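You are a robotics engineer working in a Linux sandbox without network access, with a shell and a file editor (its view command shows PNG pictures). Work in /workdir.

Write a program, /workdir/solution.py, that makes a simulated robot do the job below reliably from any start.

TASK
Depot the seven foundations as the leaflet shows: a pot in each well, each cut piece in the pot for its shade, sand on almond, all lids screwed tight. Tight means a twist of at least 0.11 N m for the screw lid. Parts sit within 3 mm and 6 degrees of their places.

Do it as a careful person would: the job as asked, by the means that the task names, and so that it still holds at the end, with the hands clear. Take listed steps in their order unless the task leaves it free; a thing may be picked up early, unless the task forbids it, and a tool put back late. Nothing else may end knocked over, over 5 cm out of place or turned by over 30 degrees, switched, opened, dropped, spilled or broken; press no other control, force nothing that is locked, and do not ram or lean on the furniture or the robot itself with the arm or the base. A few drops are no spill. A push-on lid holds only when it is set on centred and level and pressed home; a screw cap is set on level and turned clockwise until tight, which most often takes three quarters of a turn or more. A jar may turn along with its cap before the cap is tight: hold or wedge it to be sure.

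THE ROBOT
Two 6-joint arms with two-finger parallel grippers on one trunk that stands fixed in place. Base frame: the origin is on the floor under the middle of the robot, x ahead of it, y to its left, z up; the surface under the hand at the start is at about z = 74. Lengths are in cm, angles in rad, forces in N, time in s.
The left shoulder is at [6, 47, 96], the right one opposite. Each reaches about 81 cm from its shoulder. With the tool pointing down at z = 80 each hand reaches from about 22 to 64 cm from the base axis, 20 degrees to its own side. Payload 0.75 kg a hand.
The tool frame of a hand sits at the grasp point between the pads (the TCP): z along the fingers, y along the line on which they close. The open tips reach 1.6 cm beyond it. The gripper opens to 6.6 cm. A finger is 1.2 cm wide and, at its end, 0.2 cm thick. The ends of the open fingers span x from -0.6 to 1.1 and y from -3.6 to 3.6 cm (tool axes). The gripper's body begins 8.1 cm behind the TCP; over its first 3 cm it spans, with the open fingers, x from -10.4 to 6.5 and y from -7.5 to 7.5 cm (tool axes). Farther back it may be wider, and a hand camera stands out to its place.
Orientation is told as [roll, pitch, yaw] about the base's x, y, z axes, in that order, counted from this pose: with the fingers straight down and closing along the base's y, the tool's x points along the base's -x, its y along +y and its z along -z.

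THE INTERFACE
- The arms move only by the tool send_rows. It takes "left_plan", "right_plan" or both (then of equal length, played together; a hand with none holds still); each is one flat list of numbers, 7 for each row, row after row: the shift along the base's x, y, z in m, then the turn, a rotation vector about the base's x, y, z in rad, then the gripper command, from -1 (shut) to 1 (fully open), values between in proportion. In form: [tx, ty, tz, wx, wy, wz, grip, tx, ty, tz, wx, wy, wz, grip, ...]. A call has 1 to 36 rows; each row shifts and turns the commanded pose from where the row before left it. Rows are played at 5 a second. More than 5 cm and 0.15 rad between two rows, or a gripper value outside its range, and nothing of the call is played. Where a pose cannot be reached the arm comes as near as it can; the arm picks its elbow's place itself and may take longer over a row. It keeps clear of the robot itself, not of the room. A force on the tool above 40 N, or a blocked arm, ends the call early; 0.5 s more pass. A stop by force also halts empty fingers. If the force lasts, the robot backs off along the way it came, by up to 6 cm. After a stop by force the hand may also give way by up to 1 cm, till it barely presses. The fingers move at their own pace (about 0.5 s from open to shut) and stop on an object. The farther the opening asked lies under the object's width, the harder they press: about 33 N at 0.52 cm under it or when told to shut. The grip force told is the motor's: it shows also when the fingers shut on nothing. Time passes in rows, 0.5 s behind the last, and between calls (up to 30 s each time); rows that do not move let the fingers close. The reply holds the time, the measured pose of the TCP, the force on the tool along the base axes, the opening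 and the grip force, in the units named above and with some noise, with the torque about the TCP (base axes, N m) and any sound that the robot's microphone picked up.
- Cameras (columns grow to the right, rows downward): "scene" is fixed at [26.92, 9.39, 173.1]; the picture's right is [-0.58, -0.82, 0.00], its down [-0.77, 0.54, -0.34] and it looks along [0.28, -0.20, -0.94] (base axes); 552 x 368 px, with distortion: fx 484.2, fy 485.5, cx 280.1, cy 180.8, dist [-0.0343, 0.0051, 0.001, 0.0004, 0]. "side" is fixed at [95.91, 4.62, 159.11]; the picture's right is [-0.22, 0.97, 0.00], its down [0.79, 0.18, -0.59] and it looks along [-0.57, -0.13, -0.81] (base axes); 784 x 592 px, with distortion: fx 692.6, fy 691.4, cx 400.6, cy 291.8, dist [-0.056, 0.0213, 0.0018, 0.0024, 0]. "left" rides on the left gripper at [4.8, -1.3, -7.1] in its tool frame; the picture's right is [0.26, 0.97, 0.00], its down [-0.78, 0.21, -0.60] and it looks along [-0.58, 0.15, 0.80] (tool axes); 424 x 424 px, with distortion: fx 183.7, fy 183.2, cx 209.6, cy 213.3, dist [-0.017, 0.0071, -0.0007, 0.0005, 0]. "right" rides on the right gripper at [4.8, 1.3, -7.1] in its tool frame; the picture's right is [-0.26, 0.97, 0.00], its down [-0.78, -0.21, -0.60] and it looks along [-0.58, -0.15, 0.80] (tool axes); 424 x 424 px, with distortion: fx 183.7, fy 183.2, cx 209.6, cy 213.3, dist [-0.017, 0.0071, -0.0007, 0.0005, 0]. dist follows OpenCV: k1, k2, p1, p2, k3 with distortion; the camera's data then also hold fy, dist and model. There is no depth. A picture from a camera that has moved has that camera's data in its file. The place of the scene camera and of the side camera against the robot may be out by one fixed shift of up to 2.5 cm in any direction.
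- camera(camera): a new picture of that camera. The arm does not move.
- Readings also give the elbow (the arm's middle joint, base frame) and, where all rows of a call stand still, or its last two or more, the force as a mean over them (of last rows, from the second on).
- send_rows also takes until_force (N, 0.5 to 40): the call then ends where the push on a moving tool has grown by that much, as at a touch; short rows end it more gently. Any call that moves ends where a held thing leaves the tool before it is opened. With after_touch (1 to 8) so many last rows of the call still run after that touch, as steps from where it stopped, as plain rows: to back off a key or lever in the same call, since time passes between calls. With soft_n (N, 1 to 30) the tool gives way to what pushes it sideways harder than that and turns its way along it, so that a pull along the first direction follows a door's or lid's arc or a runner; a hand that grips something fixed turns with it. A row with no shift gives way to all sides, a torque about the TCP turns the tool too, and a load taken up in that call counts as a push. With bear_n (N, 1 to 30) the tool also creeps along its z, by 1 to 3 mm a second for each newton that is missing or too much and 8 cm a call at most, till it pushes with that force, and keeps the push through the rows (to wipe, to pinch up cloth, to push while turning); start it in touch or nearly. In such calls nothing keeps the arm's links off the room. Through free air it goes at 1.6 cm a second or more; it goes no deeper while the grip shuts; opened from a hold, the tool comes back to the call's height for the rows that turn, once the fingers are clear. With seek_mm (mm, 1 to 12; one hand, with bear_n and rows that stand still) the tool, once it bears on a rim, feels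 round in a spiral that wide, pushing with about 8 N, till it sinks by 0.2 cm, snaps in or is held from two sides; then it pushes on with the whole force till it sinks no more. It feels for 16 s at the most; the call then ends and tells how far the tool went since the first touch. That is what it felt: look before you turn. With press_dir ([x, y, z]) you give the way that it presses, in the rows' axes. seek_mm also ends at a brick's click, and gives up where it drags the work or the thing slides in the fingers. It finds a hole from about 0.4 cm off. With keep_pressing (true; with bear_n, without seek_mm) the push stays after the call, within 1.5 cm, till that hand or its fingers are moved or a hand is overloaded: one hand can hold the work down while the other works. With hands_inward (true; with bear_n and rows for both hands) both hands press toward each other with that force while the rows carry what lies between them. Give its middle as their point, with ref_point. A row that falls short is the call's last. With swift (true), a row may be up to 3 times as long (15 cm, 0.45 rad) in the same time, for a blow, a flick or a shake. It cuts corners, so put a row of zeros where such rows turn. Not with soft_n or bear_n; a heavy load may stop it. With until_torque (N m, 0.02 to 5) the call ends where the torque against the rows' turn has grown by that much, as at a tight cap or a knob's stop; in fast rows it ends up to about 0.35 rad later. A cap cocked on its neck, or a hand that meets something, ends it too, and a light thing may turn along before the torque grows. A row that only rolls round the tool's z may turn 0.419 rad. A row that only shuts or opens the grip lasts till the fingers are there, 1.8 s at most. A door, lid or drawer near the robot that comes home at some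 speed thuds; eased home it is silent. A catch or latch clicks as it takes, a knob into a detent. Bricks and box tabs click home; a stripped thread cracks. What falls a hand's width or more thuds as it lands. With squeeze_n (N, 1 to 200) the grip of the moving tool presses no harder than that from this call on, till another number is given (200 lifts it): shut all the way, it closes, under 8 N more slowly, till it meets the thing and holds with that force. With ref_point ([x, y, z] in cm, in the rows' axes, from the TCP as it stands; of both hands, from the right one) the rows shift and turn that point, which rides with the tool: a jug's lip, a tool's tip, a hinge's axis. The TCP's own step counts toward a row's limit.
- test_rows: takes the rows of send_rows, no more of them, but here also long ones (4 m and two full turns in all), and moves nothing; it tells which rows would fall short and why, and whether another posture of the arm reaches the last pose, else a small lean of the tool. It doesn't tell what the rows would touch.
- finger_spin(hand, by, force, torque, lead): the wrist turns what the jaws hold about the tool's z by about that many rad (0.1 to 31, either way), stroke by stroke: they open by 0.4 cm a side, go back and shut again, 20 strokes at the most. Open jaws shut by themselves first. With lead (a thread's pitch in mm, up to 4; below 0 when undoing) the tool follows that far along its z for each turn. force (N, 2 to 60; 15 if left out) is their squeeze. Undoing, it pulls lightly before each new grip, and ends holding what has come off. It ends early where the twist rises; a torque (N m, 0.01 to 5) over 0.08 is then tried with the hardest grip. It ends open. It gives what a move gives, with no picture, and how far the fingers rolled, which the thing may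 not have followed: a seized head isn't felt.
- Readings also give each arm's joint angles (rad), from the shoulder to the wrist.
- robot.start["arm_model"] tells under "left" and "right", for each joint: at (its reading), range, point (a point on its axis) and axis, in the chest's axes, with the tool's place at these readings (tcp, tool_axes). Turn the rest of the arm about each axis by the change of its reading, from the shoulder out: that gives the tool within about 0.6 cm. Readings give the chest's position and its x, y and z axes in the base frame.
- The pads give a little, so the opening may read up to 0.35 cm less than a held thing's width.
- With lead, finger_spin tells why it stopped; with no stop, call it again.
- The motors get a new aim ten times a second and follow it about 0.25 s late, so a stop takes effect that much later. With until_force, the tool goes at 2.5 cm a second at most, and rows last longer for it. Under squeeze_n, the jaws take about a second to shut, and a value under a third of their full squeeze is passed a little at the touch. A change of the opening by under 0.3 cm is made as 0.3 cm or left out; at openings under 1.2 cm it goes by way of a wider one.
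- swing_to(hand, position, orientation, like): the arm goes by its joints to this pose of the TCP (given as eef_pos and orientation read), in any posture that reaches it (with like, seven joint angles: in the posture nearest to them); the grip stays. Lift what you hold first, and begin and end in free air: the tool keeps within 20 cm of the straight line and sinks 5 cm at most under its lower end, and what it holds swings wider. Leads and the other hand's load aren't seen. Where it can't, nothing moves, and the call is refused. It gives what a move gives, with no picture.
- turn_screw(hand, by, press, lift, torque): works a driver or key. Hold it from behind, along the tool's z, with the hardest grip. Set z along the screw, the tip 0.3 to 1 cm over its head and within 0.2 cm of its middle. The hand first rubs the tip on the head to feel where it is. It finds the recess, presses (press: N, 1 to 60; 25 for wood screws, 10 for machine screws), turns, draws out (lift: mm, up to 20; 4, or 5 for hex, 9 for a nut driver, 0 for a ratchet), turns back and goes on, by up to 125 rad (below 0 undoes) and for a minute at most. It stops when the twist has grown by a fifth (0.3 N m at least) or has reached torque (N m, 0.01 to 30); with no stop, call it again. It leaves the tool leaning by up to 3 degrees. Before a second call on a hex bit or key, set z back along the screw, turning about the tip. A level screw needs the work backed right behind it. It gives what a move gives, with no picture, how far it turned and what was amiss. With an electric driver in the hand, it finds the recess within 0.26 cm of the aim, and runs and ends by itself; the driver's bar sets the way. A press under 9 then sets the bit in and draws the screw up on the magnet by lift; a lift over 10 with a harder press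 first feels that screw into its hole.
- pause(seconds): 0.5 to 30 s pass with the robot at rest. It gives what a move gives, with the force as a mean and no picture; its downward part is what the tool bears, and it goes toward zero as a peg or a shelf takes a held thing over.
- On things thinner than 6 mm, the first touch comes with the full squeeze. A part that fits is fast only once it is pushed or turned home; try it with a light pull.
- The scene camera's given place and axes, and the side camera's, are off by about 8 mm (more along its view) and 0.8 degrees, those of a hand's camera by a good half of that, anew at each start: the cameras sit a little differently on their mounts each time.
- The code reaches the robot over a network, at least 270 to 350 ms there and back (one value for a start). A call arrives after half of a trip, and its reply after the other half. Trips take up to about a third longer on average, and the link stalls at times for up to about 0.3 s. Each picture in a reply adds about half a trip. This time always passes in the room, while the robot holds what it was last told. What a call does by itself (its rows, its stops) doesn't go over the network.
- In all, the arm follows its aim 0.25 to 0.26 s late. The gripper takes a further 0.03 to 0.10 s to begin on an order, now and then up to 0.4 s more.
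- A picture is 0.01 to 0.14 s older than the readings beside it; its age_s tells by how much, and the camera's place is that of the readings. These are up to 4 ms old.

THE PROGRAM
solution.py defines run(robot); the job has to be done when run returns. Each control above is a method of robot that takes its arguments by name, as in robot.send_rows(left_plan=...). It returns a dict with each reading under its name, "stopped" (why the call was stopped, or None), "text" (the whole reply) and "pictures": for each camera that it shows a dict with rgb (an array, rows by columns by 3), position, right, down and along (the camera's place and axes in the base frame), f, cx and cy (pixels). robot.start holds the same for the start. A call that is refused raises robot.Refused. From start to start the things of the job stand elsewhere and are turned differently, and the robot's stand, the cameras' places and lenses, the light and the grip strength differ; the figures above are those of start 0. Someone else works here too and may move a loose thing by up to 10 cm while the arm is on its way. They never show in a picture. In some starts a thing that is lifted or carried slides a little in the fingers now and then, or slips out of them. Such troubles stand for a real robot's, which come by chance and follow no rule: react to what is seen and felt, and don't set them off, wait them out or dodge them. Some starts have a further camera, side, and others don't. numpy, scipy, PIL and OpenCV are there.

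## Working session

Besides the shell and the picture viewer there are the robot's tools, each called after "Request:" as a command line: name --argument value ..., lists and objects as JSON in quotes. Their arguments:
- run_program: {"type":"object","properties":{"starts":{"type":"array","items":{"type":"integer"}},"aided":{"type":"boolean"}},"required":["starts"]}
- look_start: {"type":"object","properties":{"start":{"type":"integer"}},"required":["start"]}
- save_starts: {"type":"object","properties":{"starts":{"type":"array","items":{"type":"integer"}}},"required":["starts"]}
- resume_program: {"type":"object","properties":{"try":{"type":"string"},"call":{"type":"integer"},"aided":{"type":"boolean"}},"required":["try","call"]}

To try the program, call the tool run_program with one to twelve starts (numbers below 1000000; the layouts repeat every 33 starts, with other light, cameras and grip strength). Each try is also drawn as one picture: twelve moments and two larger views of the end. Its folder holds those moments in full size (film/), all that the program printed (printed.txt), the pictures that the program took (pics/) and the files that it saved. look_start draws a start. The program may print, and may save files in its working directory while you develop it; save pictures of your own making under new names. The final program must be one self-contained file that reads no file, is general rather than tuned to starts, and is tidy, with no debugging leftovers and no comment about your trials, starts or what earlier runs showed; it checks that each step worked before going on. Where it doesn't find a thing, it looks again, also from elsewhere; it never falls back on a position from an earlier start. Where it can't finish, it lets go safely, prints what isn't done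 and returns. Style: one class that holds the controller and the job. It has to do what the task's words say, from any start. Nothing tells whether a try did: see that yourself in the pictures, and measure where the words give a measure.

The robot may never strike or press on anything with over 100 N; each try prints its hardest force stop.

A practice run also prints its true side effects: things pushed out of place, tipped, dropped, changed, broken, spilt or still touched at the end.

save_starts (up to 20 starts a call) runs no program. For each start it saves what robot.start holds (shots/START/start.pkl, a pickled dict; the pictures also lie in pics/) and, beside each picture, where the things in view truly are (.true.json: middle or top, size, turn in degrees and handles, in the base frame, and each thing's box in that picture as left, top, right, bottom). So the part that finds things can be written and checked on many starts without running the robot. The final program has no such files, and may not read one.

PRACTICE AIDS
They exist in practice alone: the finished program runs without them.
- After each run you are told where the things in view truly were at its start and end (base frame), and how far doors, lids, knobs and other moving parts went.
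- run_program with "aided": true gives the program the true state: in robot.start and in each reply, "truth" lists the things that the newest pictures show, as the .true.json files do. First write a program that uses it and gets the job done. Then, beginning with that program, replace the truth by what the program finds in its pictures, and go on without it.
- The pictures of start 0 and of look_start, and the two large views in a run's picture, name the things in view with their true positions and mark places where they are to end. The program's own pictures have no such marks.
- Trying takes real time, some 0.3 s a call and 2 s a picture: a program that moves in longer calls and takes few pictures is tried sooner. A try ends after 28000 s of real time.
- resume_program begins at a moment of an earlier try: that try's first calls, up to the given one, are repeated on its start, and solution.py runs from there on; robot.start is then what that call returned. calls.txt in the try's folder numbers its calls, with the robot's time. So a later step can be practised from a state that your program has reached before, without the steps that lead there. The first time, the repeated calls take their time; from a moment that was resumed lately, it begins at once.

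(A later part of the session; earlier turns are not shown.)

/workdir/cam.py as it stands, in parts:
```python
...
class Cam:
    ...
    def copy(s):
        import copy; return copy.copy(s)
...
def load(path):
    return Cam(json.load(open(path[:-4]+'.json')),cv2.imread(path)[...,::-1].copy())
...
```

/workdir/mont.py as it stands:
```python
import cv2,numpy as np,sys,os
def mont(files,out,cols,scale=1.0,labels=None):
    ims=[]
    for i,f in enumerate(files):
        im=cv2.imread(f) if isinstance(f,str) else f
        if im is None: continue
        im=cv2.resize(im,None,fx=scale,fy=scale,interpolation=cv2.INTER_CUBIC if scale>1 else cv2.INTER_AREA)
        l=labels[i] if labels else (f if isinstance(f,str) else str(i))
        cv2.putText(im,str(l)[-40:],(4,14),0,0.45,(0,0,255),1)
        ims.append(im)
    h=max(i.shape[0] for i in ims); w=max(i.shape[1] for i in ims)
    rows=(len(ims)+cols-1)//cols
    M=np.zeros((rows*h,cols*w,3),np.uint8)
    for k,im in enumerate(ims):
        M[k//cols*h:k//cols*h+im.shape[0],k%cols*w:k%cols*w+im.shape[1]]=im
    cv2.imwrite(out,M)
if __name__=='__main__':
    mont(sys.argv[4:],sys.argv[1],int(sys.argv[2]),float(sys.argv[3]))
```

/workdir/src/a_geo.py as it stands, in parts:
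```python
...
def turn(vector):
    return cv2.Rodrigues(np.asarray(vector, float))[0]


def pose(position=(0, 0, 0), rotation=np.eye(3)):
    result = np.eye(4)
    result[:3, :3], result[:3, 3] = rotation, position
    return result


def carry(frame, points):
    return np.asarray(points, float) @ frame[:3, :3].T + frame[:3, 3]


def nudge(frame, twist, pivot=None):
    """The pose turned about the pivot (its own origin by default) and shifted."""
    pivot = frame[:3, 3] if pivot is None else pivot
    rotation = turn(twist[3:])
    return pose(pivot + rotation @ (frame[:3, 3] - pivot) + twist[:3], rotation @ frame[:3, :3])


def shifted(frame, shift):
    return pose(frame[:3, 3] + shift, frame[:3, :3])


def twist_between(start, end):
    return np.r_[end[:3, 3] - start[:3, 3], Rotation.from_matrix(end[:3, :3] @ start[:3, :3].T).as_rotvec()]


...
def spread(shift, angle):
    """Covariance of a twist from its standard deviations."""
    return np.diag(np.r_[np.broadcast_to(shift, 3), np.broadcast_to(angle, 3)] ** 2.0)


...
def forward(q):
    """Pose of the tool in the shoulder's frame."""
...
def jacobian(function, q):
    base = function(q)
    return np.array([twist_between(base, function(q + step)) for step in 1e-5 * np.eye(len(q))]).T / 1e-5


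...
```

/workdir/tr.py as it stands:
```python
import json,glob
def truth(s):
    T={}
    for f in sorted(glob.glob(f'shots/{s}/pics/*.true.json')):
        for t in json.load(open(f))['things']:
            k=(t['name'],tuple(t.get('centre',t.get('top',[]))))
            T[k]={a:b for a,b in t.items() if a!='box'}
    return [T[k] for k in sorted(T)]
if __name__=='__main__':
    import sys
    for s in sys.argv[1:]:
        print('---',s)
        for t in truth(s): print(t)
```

```bash
cd /workdir; cat > t40.py <<'E'
from dv import *
from scipy.optimize import least_squares
np.set_printoptions(precision=1,suppress=True,linewidth=200)
def grav(q):
    h=[carry(forward(q+s),-10*Z)[2] for s in np.r_[np.zeros((1,6)),1e-4*np.eye(6)]]; return (h[0]-np.array(h[1:]))/1e-4
def model(r,p,kind):
    dq=p[:6].copy(); T=np.eye(4)
    if 'g' in kind: dq[1:5]+=p[9:13]*r.g[1:5]/np.array([40,30,10,10])
    if 'b' in kind: dq[3:5]+=p[13:15]*np.tanh(r.g[3:5]/0.7)
    if 'm' in kind: T=pose(p[15:18],turn(p[18:21]))
    B=r.base
    if 't' in kind: B=nudge(B,np.r_[0,0,0,p[21:23],0])
    return shifted(B@forward(r.q+dq),p[6:9])@T
SD=np.r_[[.05]*6,[2.5]*3,[.02]*4,[.01]*2,[.1]*3,[.005]*3,.01,.01]
def lin(R,kind):
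    p=np.zeros(23)
    for it in range(4):
        H=np.diag(1/SD**2); g=-p/SD**2; res=[]
        for r in R:
            e=twist_between(model(r,p,kind),r.tool); J=jacobian(lambda x:model(r,x,kind),p)
            W=inv(inv(r.info+1e-3*np.eye(6))+spread(.03,.002)); d=e@W@e; w=1/(1+d/25) if it else 1
            H+=w*J.T@W@J; g+=w*J.T@W@e; res.append((e,d))
        p=p+np.linalg.solve(H,g)
    return p,res
if __name__=='__main__':
  for s in map(int,sys.argv[2:]):
    A=pickle.load(open(f'/tmp/reg{s}.pkl','rb'))
    for a in('left','right'):
        R=[r for r in A if r.arm==a and r.matched>70 and r.share>.6]
        for r in R: r.g=grav(r.q)
        for kind in sys.argv[1].split(','):
            p,res=lin(R,kind); E=np.array([e for e,d in res])*[10,10,10,1e3,1e3,1e3]
            print(s,a[0],kind.ljust(4),len(R),'chi',np.median([d for e,d in res]).round(1),'rms',np.sqrt((E**2).mean(0)),'|',p[9:13]*1e3 if 'g' in kind else '',p[13:15]*1e3 if 'b' in kind else '',p[15:21]*[10,10,10,1e3,1e3,1e3] if 'm' in kind else '',p[21:]*1e3 if 't' in kind else '')
E
(python t40.py c,g,gb,m,gmt 34 40 > /tmp/a1 & python t40.py c,g,gb,m,gmt 51 94 > /tmp/a2; wait); cat /tmp/a1 /tmp/a2
```

```text
34 l c    30 chi 11.3 rms [ 0.7  0.5  0.7  3.9 10.9  2.5] |    
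34 l g    30 chi 10.3 rms [ 0.7  0.5  0.7  3.5 11.   2.5] | [-0.7  7.8 14.5 -0.7]   
34 l gb   30 chi 9.7 rms [ 0.7  0.5  0.7  3.4 11.   2.5] | [-0.7  7.9 10.8 -2.5] [0.7 1.2]  
34 l m    30 chi 8.2 rms [0.7 0.5 0.6 3.1 9.5 1.8] |   [ 0.1  0.1 -0.3  5.7  3.  -0.3] 
34 l gmt  30 chi 7.9 rms [0.7 0.4 0.6 3.1 9.3 1.9] | [-0.2  7.4 11.9 -0.9]  [-0.   0.1  0.1  5.   2.4 -0.3] [-2.9  1.1]
34 r c    54 chi 12.2 rms [0.8 0.6 0.8 4.8 8.  2.6] |    
34 r g    54 chi 11.7 rms [0.8 0.6 0.8 4.7 8.  2.6] | [-3.1  2.5  6.9  3.3]   
34 r gb   54 chi 11.9 rms [0.8 0.6 0.8 4.7 8.  2.6] | [-3.1  2.7 10.   0.4] [-0.4  0.7]  
34 r m    54 chi 11.3 rms [0.8 0.6 0.8 4.5 7.5 2.5] |   [-0.1  0.1 -0.3 -3.2  3.  -0.4] 
34 r gmt  54 chi 9.7 rms [0.8 0.7 0.8 4.2 7.5 2.4] | [-1.8  1.7  5.4  4.3]  [-0.1  0.2  0.6 -2.3  3.6 -0.4] [ 6.2 -3. ]
40 l c    31 chi 8.0 rms [1.2 0.8 0.7 3.6 9.6 2.6] |    
40 l g    31 chi 8.3 rms [1.3 0.8 0.7 3.7 9.3 2.6] | [ 1.2 -3.  -5.2  2.9]   
40 l gb   31 chi 8.3 rms [1.3 0.8 0.7 3.7 9.3 2.6] | [ 1.2 -3.  -6.   2.8] [0.1 0.1]  
40 l m    31 chi 8.0 rms [1.2 0.8 0.7 3.5 9.  2.2] |   [-0.1  0.1  0.2  3.9 -2.  -0.2] 
40 l gmt  31 chi 7.8 rms [1.2 0.8 0.7 3.4 8.4 2.2] | [-1.8  2.7  3.9  4.8]  [-0.1 -0.   1.3  2.8 -0.8 -0.2] [-6.4 -4.1]
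40 r c    57 chi 36.6 rms [1.4 0.8 1.1 4.8 7.6 3.5] |    
40 r g    57 chi 36.0 rms [1.4 0.8 1.1 4.7 7.4 3.5] | [ 5.8 -1.6 14.  -0. ]   
40 r gb   57 chi 32.6 rms [1.3 0.7 1.1 4.6 7.4 3.6] | [  6.1  -2.2 -19.3  -2. ] [6.8 0.5]  
40 r m    57 chi 34.0 rms [1.3 0.7 1.1 4.9 7.5 3.5] |   [-1.   0.1 -0.5  1.8  2.  -0.1] 
40 r gmt  57 chi 20.4 rms [1.3 0.7 0.7 3.8 7.4 3.6] | [ 1.1  0.4 13.6  5.5]  [-1.1 -0.1  0.9 -0.6  3.7 -0.1] [  7.1 -18.2]
51 l c    33 chi 7.9 rms [0.9 0.5 0.6 4.  7.4 2.4] |    
51 l g    33 chi 7.6 rms [0.8 0.6 0.7 4.  7.  2.4] | [ 6.  -4.5  5.1  5. ]   
51 l gb   33 chi 7.7 rms [0.8 0.6 0.7 4.1 7.  2.4] | [ 5.9 -4.5  7.7  3.9] [-0.4  0.5]  
51 l m    33 chi 6.9 rms [0.8 0.5 0.6 3.9 6.9 2.5] |   [ 0.2  0.2 -0.8  1.2 -4.1 -0. ] 
51 l gmt  33 chi 5.2 rms [0.7 0.5 0.6 3.5 6.5 2.6] | [ 4.  -1.4  4.3  3.9]  [ 0.1  0.2 -0.1  1.9 -4.4  0. ] [ 6.1 -0.7]
51 r c    42 chi 6.2 rms [0.5 0.4 0.6 2.5 6.3 1.8] |    
51 r g    42 chi 6.2 rms [0.5 0.4 0.7 2.4 6.  1.8] | [1.8 0.1 4.1 4.6]   
51 r gb   42 chi 6.2 rms [0.5 0.4 0.7 2.4 6.  1.8] | [1.6 0.3 6.  6.7] [-0.3 -0.5]  
51 r m    42 chi 6.1 rms [0.5 0.4 0.7 2.5 6.2 1.8] |   [ 0.1 -0.1 -0.9 -1.3 -0.3 -0.8] 
51 r gmt  42 chi 6.5 rms [0.5 0.4 0.7 2.3 6.  1.8] | [0.4 0.6 0.9 4.1]  [ 0.1 -0.1 -0.1 -1.6  0.  -0.8] [ 1.3 -3.6]
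94 l c    22 chi 9.0 rms [0.7 0.4 0.6 4.9 8.  2.8] |    
94 l g    22 chi 9.9 rms [0.6 0.4 0.6 4.7 7.8 2.9] | [ 2.4 -3.2  9.1  3.4]   
94 l gb   22 chi 9.7 rms [0.6 0.4 0.6 4.8 7.7 2.9] | [ 2.4 -3.2 17.9  3.5] [-1.2 -0.1]  
94 l m    22 chi 5.2 rms [0.6 0.4 0.6 4.5 6.9 2.1] |   [ 0.1  0.4 -0.3  6.1  0.2 -0. ] 
94 l gmt  22 chi 5.1 rms [0.6 0.4 0.6 4.4 6.7 2.1] | [ 1.4  0.1 10.8  2.5]  [-0.1  0.4  0.2  5.4 -0.2 -0. ] [0.3 2.1]
94 r c    72 chi 30.6 rms [0.9 0.9 1.5 3.5 6.7 3.9] |    
94 r g    72 chi 28.0 rms [0.9 0.9 1.5 3.2 6.3 3.9] | [-4.  11.1  2.2  9.4]   
94 r gb   72 chi 27.7 rms [0.9 0.9 1.5 3.3 6.4 3.9] | [-3.9 11.3  4.1  1.7] [-0.4  1.3]  
94 r m    72 chi 25.8 rms [0.8 0.8 1.4 3.9 6.3 3.4] |   [ 0.2 -0.  -2.5 -6.1 -1.2 -0.4] 
94 r gmt  72 chi 5.3 rms [0.6 0.6 0.6 2.3 5.  2.5] | [-0.2 -0.3  2.5 -0.1]  [ 0.2  0.2 -2.5 -1.4  0.3 -0.4] [ 6.6 12.2]
```

```bash
cd /workdir && ls && wc -l src/*.py
```

```text
all_truth.pkl
ba.pkl
ba2.pkl
cam.py
dv.py
e10.py
e11.py
e12.py
e2.py
e3.py
e4.py
e5.py
e6.py
e7.py
e8.py
e9.py
edge.py
exbase.py
fix.py
kin.py
lay.pkl
mk.sh
mock.py
mont.py
mount.pkl
mounts.pkl
pics
rows.pkl
runs
shots
solution.py
src
src_bak1
start0
summ.py
t1.py
t10.py
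t11.py
t12.py
t13.py
t14.py
t15.py
t16.py
t17.py
t18.py
t19.py
t2.py
t20.py
t21.py
t22.py
t23.py
t24.py
t25.py
t26.py
t27.py
t28.py
t29.py
t3.py
t30.py
t31.py
t32.py
t33.py
t34.py
t35.py
t36.py
t37.py
t38.py
t39.py
t4.py
t40.py
t5.py
t6.py
t7.py
t8.py
t9.py
tl.py
tr.py
tt.py
up.py
v
  399 src/a_geo.py
  235 src/b_obj.py
  297 src/c_ctl.py
  408 src/d_job.py
   42 src/z_rec.py
 1381 total
```

```bash
cd /workdir && cat src/a_geo.py
```

```text
"""Depot seven foundations: pots into the palette's wells, pieces into the pots, lids screwed on.

Lengths are in cm and angles in rad.  A pose is a 4 x 4 matrix; a twist is a shift followed by a
rotation vector.  The work frame is the palette's: its origin lies under the middle of the row of
wells, y runs along the row and z is the height above the floor.
"""
import itertools
from types import SimpleNamespace as Record

import cv2
import numpy as np
from numpy.linalg import inv, norm
from scipy.spatial.transform import Rotation

X, Y, Z = np.eye(3)
DOWN = np.diag([-1.0, 1.0, -1.0])

# The work place.
TABLE_Z, MAT_Z, PALETTE_Z, RACK_Z, STICK_Z = 74.0, 74.8, 76.0, 76.95, 81.03
WORK_AREA = (-23.0, 30.0, -50.0, 50.0)
MAT = (-15.18, 12.85, -28.0, 28.0)
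PALETTE = (-4.62, 2.64, -18.62, 18.62)
RACK = (7.47, 11.8, -17.19, 17.19)
SWATCH = (-3.27, -2.29, 1.785)
WELL_Y = 6.3 * (2.5 - np.arange(6))
WELL_HALF, WELL_DEPTH = 1.865, 0.8
STICK_X, STICK_Y, STICK_RADIUS, SOCKET_RADIUS = 9.6, 5.0 * (3 - np.arange(7)), 0.975, 1.31
SHADES = ("cocoa", "chestnut", "amber", "toffee", "honey", "almond", "sand")

# The arms.  Joints: azimuth, shoulder, elbow, forearm roll, wrist pitch, spin.
UPPER_ARM, FOREARM, HAND = np.array([5.955, 0.0, 30.0]), 30.0, 19.97
REACH = 59.0
JOINT_LOW = np.array([-2.6, -1.6, 0.3, -2.9, 0.25, -2.95])
JOINT_HIGH = np.array([2.6, 1.15, 2.9, 2.9, 2.1, 2.95])
FRICTION_BAND = np.array([2.8, 13.0, 6.0, 2.5, 3.0, 3.0]) * 1e-3
SAG, SAG_DOUBT = np.array([0, 0.3, 0.4, 0.5, 0, 0]) * 1e-3, np.array([0.01, 0.15, 0.2, 1.0, 1.0, 0.01]) * 1e-3
AIM_DOUBT = np.array([0.4, 0.4, 0.6, 0.012, 0.012, 0.008])
LOCAL_ERROR = np.array([0.05, 0.05, 0.05, 0.003, 0.003, 0.003])
OPEN = 6.6
TIP = np.array([0.31, 0.0, 1.66])
MOUNT = {"left": (4.8, -1.27, -7.05, -0.544, -0.418, 1.264), "right": (4.8, 1.27, -7.05, -0.448, -0.583, 1.759)}


# ---------------------------------------------------------------- poses and kinematics

def turn(vector):
    return cv2.Rodrigues(np.asarray(vector, float))[0]


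def pose(position=(0, 0, 0), rotation=np.eye(3)):
    result = np.eye(4)
    result[:3, :3], result[:3, 3] = rotation, position
    return result


def carry(frame, points):
    return np.asarray(points, float) @ frame[:3, :3].T + frame[:3, 3]


def nudge(frame, twist, pivot=None):
    """The pose turned about the pivot (its own origin by default) and shifted."""
    pivot = frame[:3, 3] if pivot is None else pivot
    rotation = turn(twist[3:])
    return pose(pivot + rotation @ (frame[:3, 3] - pivot) + twist[:3], rotation @ frame[:3, :3])


def shifted(frame, shift):
    return pose(frame[:3, 3] + shift, frame[:3, :3])


def twist_between(start, end):
    return np.r_[end[:3, 3] - start[:3, 3], Rotation.from_matrix(end[:3, :3] @ start[:3, :3].T).as_rotvec()]


def pointing(yaw, lean):
    """Tool axes with the fingers down, then leaning forward, then turned about the vertical."""
    return turn(yaw * Z) @ turn(-lean * Y) @ DOWN


def spread(shift, angle):
    """Covariance of a twist from its standard deviations."""
    return np.diag(np.r_[np.broadcast_to(shift, 3), np.broadcast_to(angle, 3)] ** 2.0)


def above_block(points, area, top):
    """Distance of points from a block that stands on the table."""
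    gaps = np.c_[np.maximum(area[0] - points[:, 0], points[:, 0] - area[1]),
                 np.maximum(area[2] - points[:, 1], points[:, 1] - area[3]), points[:, 2] - top]
    return norm(np.maximum(gaps, 0), axis=1) + np.minimum(gaps.max(1), 0)


def above_post(points, centre, radius, top):
    gaps = np.c_[norm(points[:, :2] - centre[:2], axis=1) - radius, points[:, 2] - top]
    return norm(np.maximum(gaps, 0), axis=1) + np.minimum(gaps.max(1), 0)


def forward(q):
    """Pose of the tool in the shoulder's frame."""
    axes = turn(q[0] * Z) @ turn(q[1] * Y)
    elbow = axes @ UPPER_ARM
    axes = axes @ turn(q[2] * Y)
    wrist = elbow + FOREARM * axes[:, 2]
    axes = axes @ turn(q[3] * Z) @ turn(q[4] * Y) @ turn(q[5] * Z)
    return pose(wrist + HAND * axes[:, 2], axes)


def wrist_of(tool):
    return tool[:3, 3] - HAND * tool[:3, 2]


def arm_angles(wrist):
    """The first three joints, elbow up, for a place of the wrist."""
    upper, crank = norm(UPPER_ARM), np.arctan2(UPPER_ARM[0], UPPER_ARM[2])
    span = np.clip(norm(wrist), 1.0, upper + FOREARM - 1e-6)
    lift = np.arccos((upper ** 2 + span ** 2 - FOREARM ** 2) / (2 * upper * span))
    bend = np.arccos((span ** 2 - upper ** 2 - FOREARM ** 2) / (2 * upper * FOREARM))
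    slope = np.arctan2(norm(wrist[:2]), wrist[2])
    return np.array([np.arctan2(wrist[1], wrist[0]), slope - lift - crank, bend + crank])


def backward(tool):
    """Joints for a pose of the tool in the shoulder's frame."""
    q = arm_angles(wrist_of(tool))
    rest = (turn(q[0] * Z) @ turn((q[1] + q[2]) * Y)).T @ tool[:3, :3]
    return np.r_[q, np.arctan2(rest[1, 2], rest[0, 2]), np.arccos(np.clip(rest[2, 2], -1, 1)),
                 np.arctan2(rest[2, 1], -rest[2, 0])]


def jacobian(function, q):
    base = function(q)
    return np.array([twist_between(base, function(q + step)) for step in 1e-5 * np.eye(len(q))]).T / 1e-5


# ---------------------------------------------------------------- pictures

def make_view(picture):
    axes = np.array([picture["right"], picture["down"], picture["along"]], float).T
    u, _, vt = np.linalg.svd(axes)
    rgb = np.asarray(picture["rgb"], np.float32)
    return Record(pose=pose(picture["position"], u @ vt), rgb=rgb, grey=rgb.mean(2),
                  focal=np.array([picture["f"], picture.get("fy", picture["f"])]),
                  centre=np.array([picture["cx"], picture["cy"]]), lens=np.array(picture.get("dist", np.zeros(5))),
                  hidden=np.zeros(rgb.shape[:2], np.uint8))


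def altered(record, **changes):
    return Record(**{**vars(record), **changes})


def project(view, points):
    local = (points - view.pose[:3, 3]) @ view.pose[:3, :3]
    depth = np.maximum(local[..., 2], 1e-3)
    x, y = local[..., 0] / depth, local[..., 1] / depth
    k1, k2, p1, p2 = view.lens[:4]
    r2 = np.minimum(x * x + y * y, 4.0)
    scale = 1 + r2 * (k1 + r2 * k2)
    pixels = np.stack([x * scale + 2 * p1 * x * y + p2 * (r2 + 2 * x * x),
                       y * scale + 2 * p2 * x * y + p1 * (r2 + 2 * y * y)], -1)
    return np.clip(pixels * view.focal + view.centre, -4000, 4000)


def sample(image, pixels, method=cv2.INTER_CUBIC):
    flat = pixels.reshape(-1, 2).astype(np.float32)
    padded = np.concatenate([flat, np.zeros((1024 - len(flat) % 1024, 2), np.float32)]).reshape(-1, 1024, 2)
    values = cv2.remap(image, padded, None, method, borderMode=cv2.BORDER_REPLICATE)
    return values.reshape((-1,) + image.shape[2:])[:len(flat)].reshape(pixels.shape[:-1] + image.shape[2:])


def in_sight(view, pixels, margin=3):
    size = np.array(view.hidden.shape[::-1])
    inside = ((pixels > margin) & (pixels < size - 1 - margin)).all(-1)
    return inside & (sample(view.hidden, pixels, cv2.INTER_NEAREST) == 0)


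def hide(view, hulls, margin=3):
    """A copy of the view in which the given convex bodies are masked."""
    mask = np.zeros_like(view.hidden)
    for points in hulls:
        if ((points - view.pose[:3, 3]) @ view.pose[:3, 2]).max() > 1:
            cv2.fillConvexPoly(mask, cv2.convexHull(project(view, points).round().astype(np.int32)), 1)
    return altered(view, hidden=view.hidden | cv2.dilate(mask, np.ones((2 * margin + 1,) * 2, np.uint8)))


def white_balance(views):
    """Gains that turn the palette's white into a neutral 200."""
    spots = np.array([(x, y, PALETTE_Z) for x in (-1, 0, 1) for y in (WELL_Y[1:] + WELL_Y[:-1]) / 2])
    colours = [sample(view.rgb, project(view, spots))[in_sight(view, project(view, spots))] for view in views]
    return np.float32(200 / np.median(np.concatenate(colours), 0))


def plane_grid(area, height, step):
    x, y = np.meshgrid(np.arange(area[0], area[1], step), np.arange(area[2], area[3], step), indexing="ij")
    return np.stack([x, y, np.full_like(x, height)], -1)


# ---------------------------------------------------------------- edge models
# An edge model has one row for each sample: its point, the edge's direction and the brighter side.

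def line_edge(start, end, bright, count, trim=0.05):
    start, end = np.array(start, float), np.array(end, float)
    points = start + np.linspace(trim, 1 - trim, count)[:, None] * (end - start)
    return np.c_[points, np.tile(np.r_[(end - start) / norm(end - start), bright], (count, 1))]


def rectangle_edges(area, height, inward, step, trim):
    x0, x1, y0, y1 = area
    corners = np.array([[x0, y0, height], [x1, y0, height], [x1, y1, height], [x0, y1, height]])
    edges = []
    for start, end in zip(corners, np.roll(corners, -1, 0)):
        length = norm(end - start)
        edges.append(line_edge(start, end, inward * np.cross(Z, end - start) / length,
                               max(2, int(length / step)), min(trim / length, 0.35)))
    return np.concatenate(edges)


def circle(radius, count):
    """An outline: points and outward normals."""
    angles = (np.arange(count) + 0.5) * 2 * np.pi / count
    normals = np.c_[np.cos(angles), np.sin(angles), np.zeros(count)]
    return radius * normals, normals


def rounded_rectangle(area, radius, step):
    """An outline: points and outward normals."""
    x0, x1, y0, y1 = np.add(area, (radius, -radius, radius, -radius))
    corners = np.array([[x1, y0, 0], [x1, y1, 0], [x0, y1, 0], [x0, y0, 0]])
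    cores, angles = [], []
    for k, (start, end) in enumerate(zip(corners, np.roll(corners, -1, 0))):
        count = int(norm(end - start) / step) + 2
        cores += [*np.linspace(start, end, count), end, end, end]
        angles += [90 * k] * count + [90 * k + 20, 90 * k + 45, 90 * k + 70]
    normals = np.c_[np.cos(np.radians(angles)), np.sin(np.radians(angles)), np.zeros(len(angles))]
    return np.array(cores) + radius * normals, normals


def silhouette(outline, low, high, eye, bright=-1):
    """Edges of a prism where its surface turns away from the eye; bright is -1 if the prism is the brighter."""
    points, normals = outline
    facing = ((eye - points) * normals).sum(1) > 0
    edges = [np.c_[points + height * Z, np.cross(Z, normals), bright * (normals + cap * Z)]
             [facing != (cap * (eye[2] - height) > 0)] for height, cap in ((low, -1), (high, 1))]
    for index in np.flatnonzero(facing != np.roll(facing, 1)):
        point, normal = (points[index] + points[index - 1]) / 2, normals[index] + normals[index - 1]
        edges.append(line_edge(point + low * Z, point + high * Z, bright * normal, 3, 0.25))
    return np.concatenate(edges)


def flanks(centre, radius, low, high, eye):
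    """The two outlines of a dark upright cylinder."""
    away = (centre - eye) * (1, 1, 0)
    away, sine = away / (norm(away) + 1e-9), radius / max(norm(away), 1.01 * radius)
    normals = [side * np.cross(Z, away) * np.sqrt(1 - sine ** 2) - away * sine for side in (1, -1)]
    return np.concatenate([line_edge(centre + radius * n + low * Z, centre + radius * n + high * Z, n, 6) for n in normals])


def resolved(edges, room, eye):
    """The edges that the eye can tell from a neighbouring edge which lies off them by room."""
    sight = edges[:, :3] - eye
    across = np.cross(sight, edges[:, 3:6])
    return edges[np.abs((across * room).sum(1)) > 0.02 * norm(across, axis=1) * norm(sight, axis=1)]


MAT_OUTLINE = rounded_rectangle(MAT, 1.5, 1.0)
RACK_OUTLINE = rounded_rectangle(RACK, 0.02, 0.7)
SOCKET_EDGES = np.concatenate([np.c_[points + (STICK_X, y, RACK_Z), np.cross(Z, normals), normals]
                               for y in STICK_Y for points, normals in [circle(SOCKET_RADIUS, 18)]])
BORDER_EDGES = rectangle_edges(PALETTE, PALETTE_Z, 1, 0.6, 1.9)
SWATCH_EDGES = np.concatenate([rectangle_edges((*SWATCH[:2], y - SWATCH[2], y + SWATCH[2]), PALETTE_Z, -1, 0.45, 0.3)
                               for y in WELL_Y])
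WELL_EDGES = np.concatenate([rectangle_edges((-WELL_HALF, WELL_HALF, y - WELL_HALF, y + WELL_HALF), PALETTE_Z, -1, 0.5, 0.45)
                             for y in WELL_Y])
PALETTE_EDGES = np.concatenate([BORDER_EDGES, SWATCH_EDGES, WELL_EDGES])


def rough_fixture_edges(eye):
    return np.concatenate([PALETTE_EDGES, silhouette(MAT_OUTLINE, TABLE_Z + 0.25, MAT_Z, eye, 1)])


def facing(edges, eye):
    """How squarely the bright side of each level edge is turned toward the eye."""
    sight = (eye - edges[:, :3]) * (1, 1, 0)
    return (sight * edges[:, 6:]).sum(1) / (norm(sight, axis=1) + 1e-9)


def clear_of_rack(edges, eye):
    """The edges that the rack does not hide."""
    slopes = (eye - edges[:, :3]) / (eye[2] - edges[:, 2:3])
    gaps = [above_block(edges[:, :3] + slopes * (height - edges[:, 2:3]), RACK, 99) for height in (RACK_Z - 1, RACK_Z)]
    return edges[np.min(gaps, 0) > 0.5]


def fixture_edges(eye):
    side_shows = facing(BORDER_EDGES, eye)[:, None] < 0
    rack = silhouette(RACK_OUTLINE, MAT_Z + 0.18, RACK_Z, eye)
    return np.concatenate([
        clear_of_rack(silhouette(MAT_OUTLINE, TABLE_Z + 0.25, MAT_Z, eye, 1), eye),
        resolved(BORDER_EDGES, np.where(side_shows, (PALETTE_Z - MAT_Z) * Z, 0.9 * BORDER_EDGES[:, 6:]), eye),
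        resolved(SWATCH_EDGES, SWATCH_EDGES[:, 6:] * (0.55, 1.5, 0), eye),
        resolved(WELL_EDGES, WELL_EDGES[:, 6:] * np.where(WELL_EDGES[:, :1] < 0, (0.4, 0.9, 0), (0.75, 0.9, 0)), eye),
        rack[rack[:, 0] < RACK[1] - 1.5], SOCKET_EDGES[facing(SOCKET_EDGES, eye) > 0.1],
        *(flanks(np.array([STICK_X, y, 0]), STICK_RADIUS, RACK_Z + 1.0, STICK_Z - 0.5, eye) for y in STICK_Y)])


def finger_edges(width):
    """Outlines of both fingers in the tool's frame."""
    edges = []
    for side in (1, -1):
        near, far, far_root, outer, outer_root = np.array(
            [[0.793, 0, 1.68], [-0.166, 0, 1.656], [-2.406, 0.615, -4.5], [0.793, 0.21, 1.68], [1.543, 1.771, -2]]
        ) * (1, side, 1) + side * width / 2 * Y
        edges += [line_edge(far, far_root, -side * Y, 24, 0.03), line_edge(outer, outer_root, Z, 24, 0.03),
                  line_edge(near, far, -side * Y, 8, 0.25)]
    return np.concatenate(edges)


def finger_hulls(width):
    hull = np.array([[0.8, 0, 1.68], [0.8, 0.21, 1.68], [-0.17, 0, 1.66], [-2.4, 0.6, -4.5], [-3, 0.8, -6.3],
                     [1.54, 1.77, -2], [2.2, 3.6, -2.6], [2.2, 7, -2.6], [1.8, 0.5, -4.5], [-1, 1, -7.5], [0, 7, -6]])
    return [(hull + width / 2 * Y) * (1, side, 1) for side in (1, -1)]


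# ---------------------------------------------------------------- fitting models to pictures

def edge_pixels(view, frame, edges):
    """Visible samples of an edge model: points, pixels and normals toward the brighter side."""
    points = carry(frame, edges[:, :3])
    pixels = project(view, points)
    along = project(view, carry(frame, edges[:, :3] + 0.01 * edges[:, 3:6])) - pixels
    bright = project(view, carry(frame, edges[:, :3] + 0.01 * edges[:, 6:9])) - pixels
    normals = np.c_[-along[:, 1], along[:, 0]] / (norm(along, axis=1, keepdims=True) + 1e-12)
    normals *= np.where((normals * bright).sum(1) < 0, -1, 1)[:, None]
    seen = in_sight(view, pixels) & ((points - view.pose[:3, 3]) @ view.pose[:3, 2] > 1)
    return points[seen], pixels[seen], normals[seen], seen


def find_steps(image, pixels, normals, reach, least):
    """Offsets along the normals to the nearest strong rise in brightness or change of colour, and whether there is one."""
    offsets = np.arange(-reach - 1.5, reach + 1.51, 0.5)
    across = np.c_[-normals[:, 1], normals[:, 0]]
    profile = sum(sample(image, (pixels + k * across)[:, None] + offsets[:, None] * normals[:, None])
                  for k in (-1, 0, 1)) / 3
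    slope, offsets = (profile[:, 4:] - profile[:, :-4]) / 2, offsets[2:-2]
    slope = norm(slope, axis=2) / np.sqrt(3) if slope.ndim == 3 else slope
    best = np.argmax((slope * np.exp(-0.5 * (offsets / (1.5 * reach)) ** 2))[:, 1:-1], 1) + 1
    before, peak, after = (slope[np.arange(len(best)), best + k] for k in (-1, 0, 1))
    found = (peak >= before) & (peak >= after) & (peak > least)
    return np.where(found, offsets[best] + 0.25 * (before - after) / np.minimum(before - 2 * peak + after, -1e-6), 0), found


def pixel_gradients(view, points, pixels, normals, pivot):
    """How far each sample moves along its normal for a twist of the body about the pivot."""
    by_shift = np.stack([((project(view, points + 1e-3 * axis) - pixels) * normals).sum(1) for axis in np.eye(3)], 1) / 1e-3
    return np.c_[by_shift, np.cross(points - pivot, by_shift)]


def fit_edges(views, shape, frame, covariance, reaches, pivot=None, least=3.0, noise=0.5):
    """Refine the pose of a body whose edge model is shape(eye), from a guess of the given covariance."""
    pivot = frame[:3, 3] if pivot is None else pivot
    prior, twist = inv(covariance), np.zeros(6)
    for reach in reaches:
        current, parts = nudge(frame, twist, pivot), []
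        for view in views:
            edges = shape(carry(inv(current), view.pose[:3, 3]))
            points, pixels, normals, _ = edge_pixels(view, current, edges)
            parts.append((pixel_gradients(view, points, pixels, normals, pivot + twist[:3]),
                          *find_steps(view.grey, pixels, normals, reach, least)))
        gradients, offsets, found = (np.concatenate(column) for column in zip(*parts))
        step = np.zeros(6)
        for _ in range(4):
            weights = found / (1 + ((offsets - gradients @ step) / (0.3 * reach)) ** 2) ** 2 / noise ** 2
            information = gradients.T @ (gradients * weights[:, None])
            step = np.linalg.solve(information + prior, gradients.T @ (weights * offsets) - prior @ twist)
        twist = twist + step
    matched = int((found & (np.abs(offsets - gradients @ step) < 1)).sum())
    return Record(pose=nudge(frame, twist, pivot), twist=twist, information=information, matched=matched,
                  share=matched / max(len(found), 1), evidence=(information + prior) @ twist)


def search_fixture(view, centre, span, yaws, tilts):
    """Find the fixture in a picture whose camera pose is only roughly known.  Returns the best fit."""
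    step, eye = 0.3, view.pose[:3, 3]
    half = np.array([6.0, 20.0])
    template = np.zeros((*np.ceil(2 * half / step).astype(int), 2), np.float32)
    np.add.at(template, tuple(((PALETTE_EDGES[:, :2] + half) / step).round().astype(int).T), PALETTE_EDGES[:, 6:8])
    grid = plane_grid((-half[0] - span, half[0] + span, -half[1] - span, half[1] + span), PALETTE_Z, step)
    guesses = []
    for yaw, roll, pitch in itertools.product(yaws, tilts, tilts):
        frame = nudge(pose((*centre[:2], 0), turn(yaw * Z)), np.array([0, 0, 0, roll, pitch, 0]), eye)
        pixels = project(view, carry(frame, grid))
        flat = cv2.GaussianBlur(np.log(sample(view.grey, pixels, cv2.INTER_LINEAR) + 20), (0, 0), 1.0)
        slopes = np.dstack(np.gradient(flat))
        slopes *= (in_sight(view, pixels) / (norm(slopes, axis=2) + 0.02))[..., None]
        scores = cv2.matchTemplate(slopes.astype(np.float32), template, cv2.TM_CCORR)
        cell = np.unravel_index(scores.argmax(), scores.shape)
        guesses.append((scores.max(), frame @ pose((*(np.array(cell) * step - span), 0))))
    guesses.sort(key=lambda guess: -guess[0])
    fits = [fit_edges([view], rough_fixture_edges, frame, spread(2.0, 0.08), (8, 6, 4, 3, 2, 2, 1.5),
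                      carry(frame, PALETTE_Z * Z)) for _, frame in guesses[:4]]
    return max(fits, key=lambda fit: fit.matched)
```

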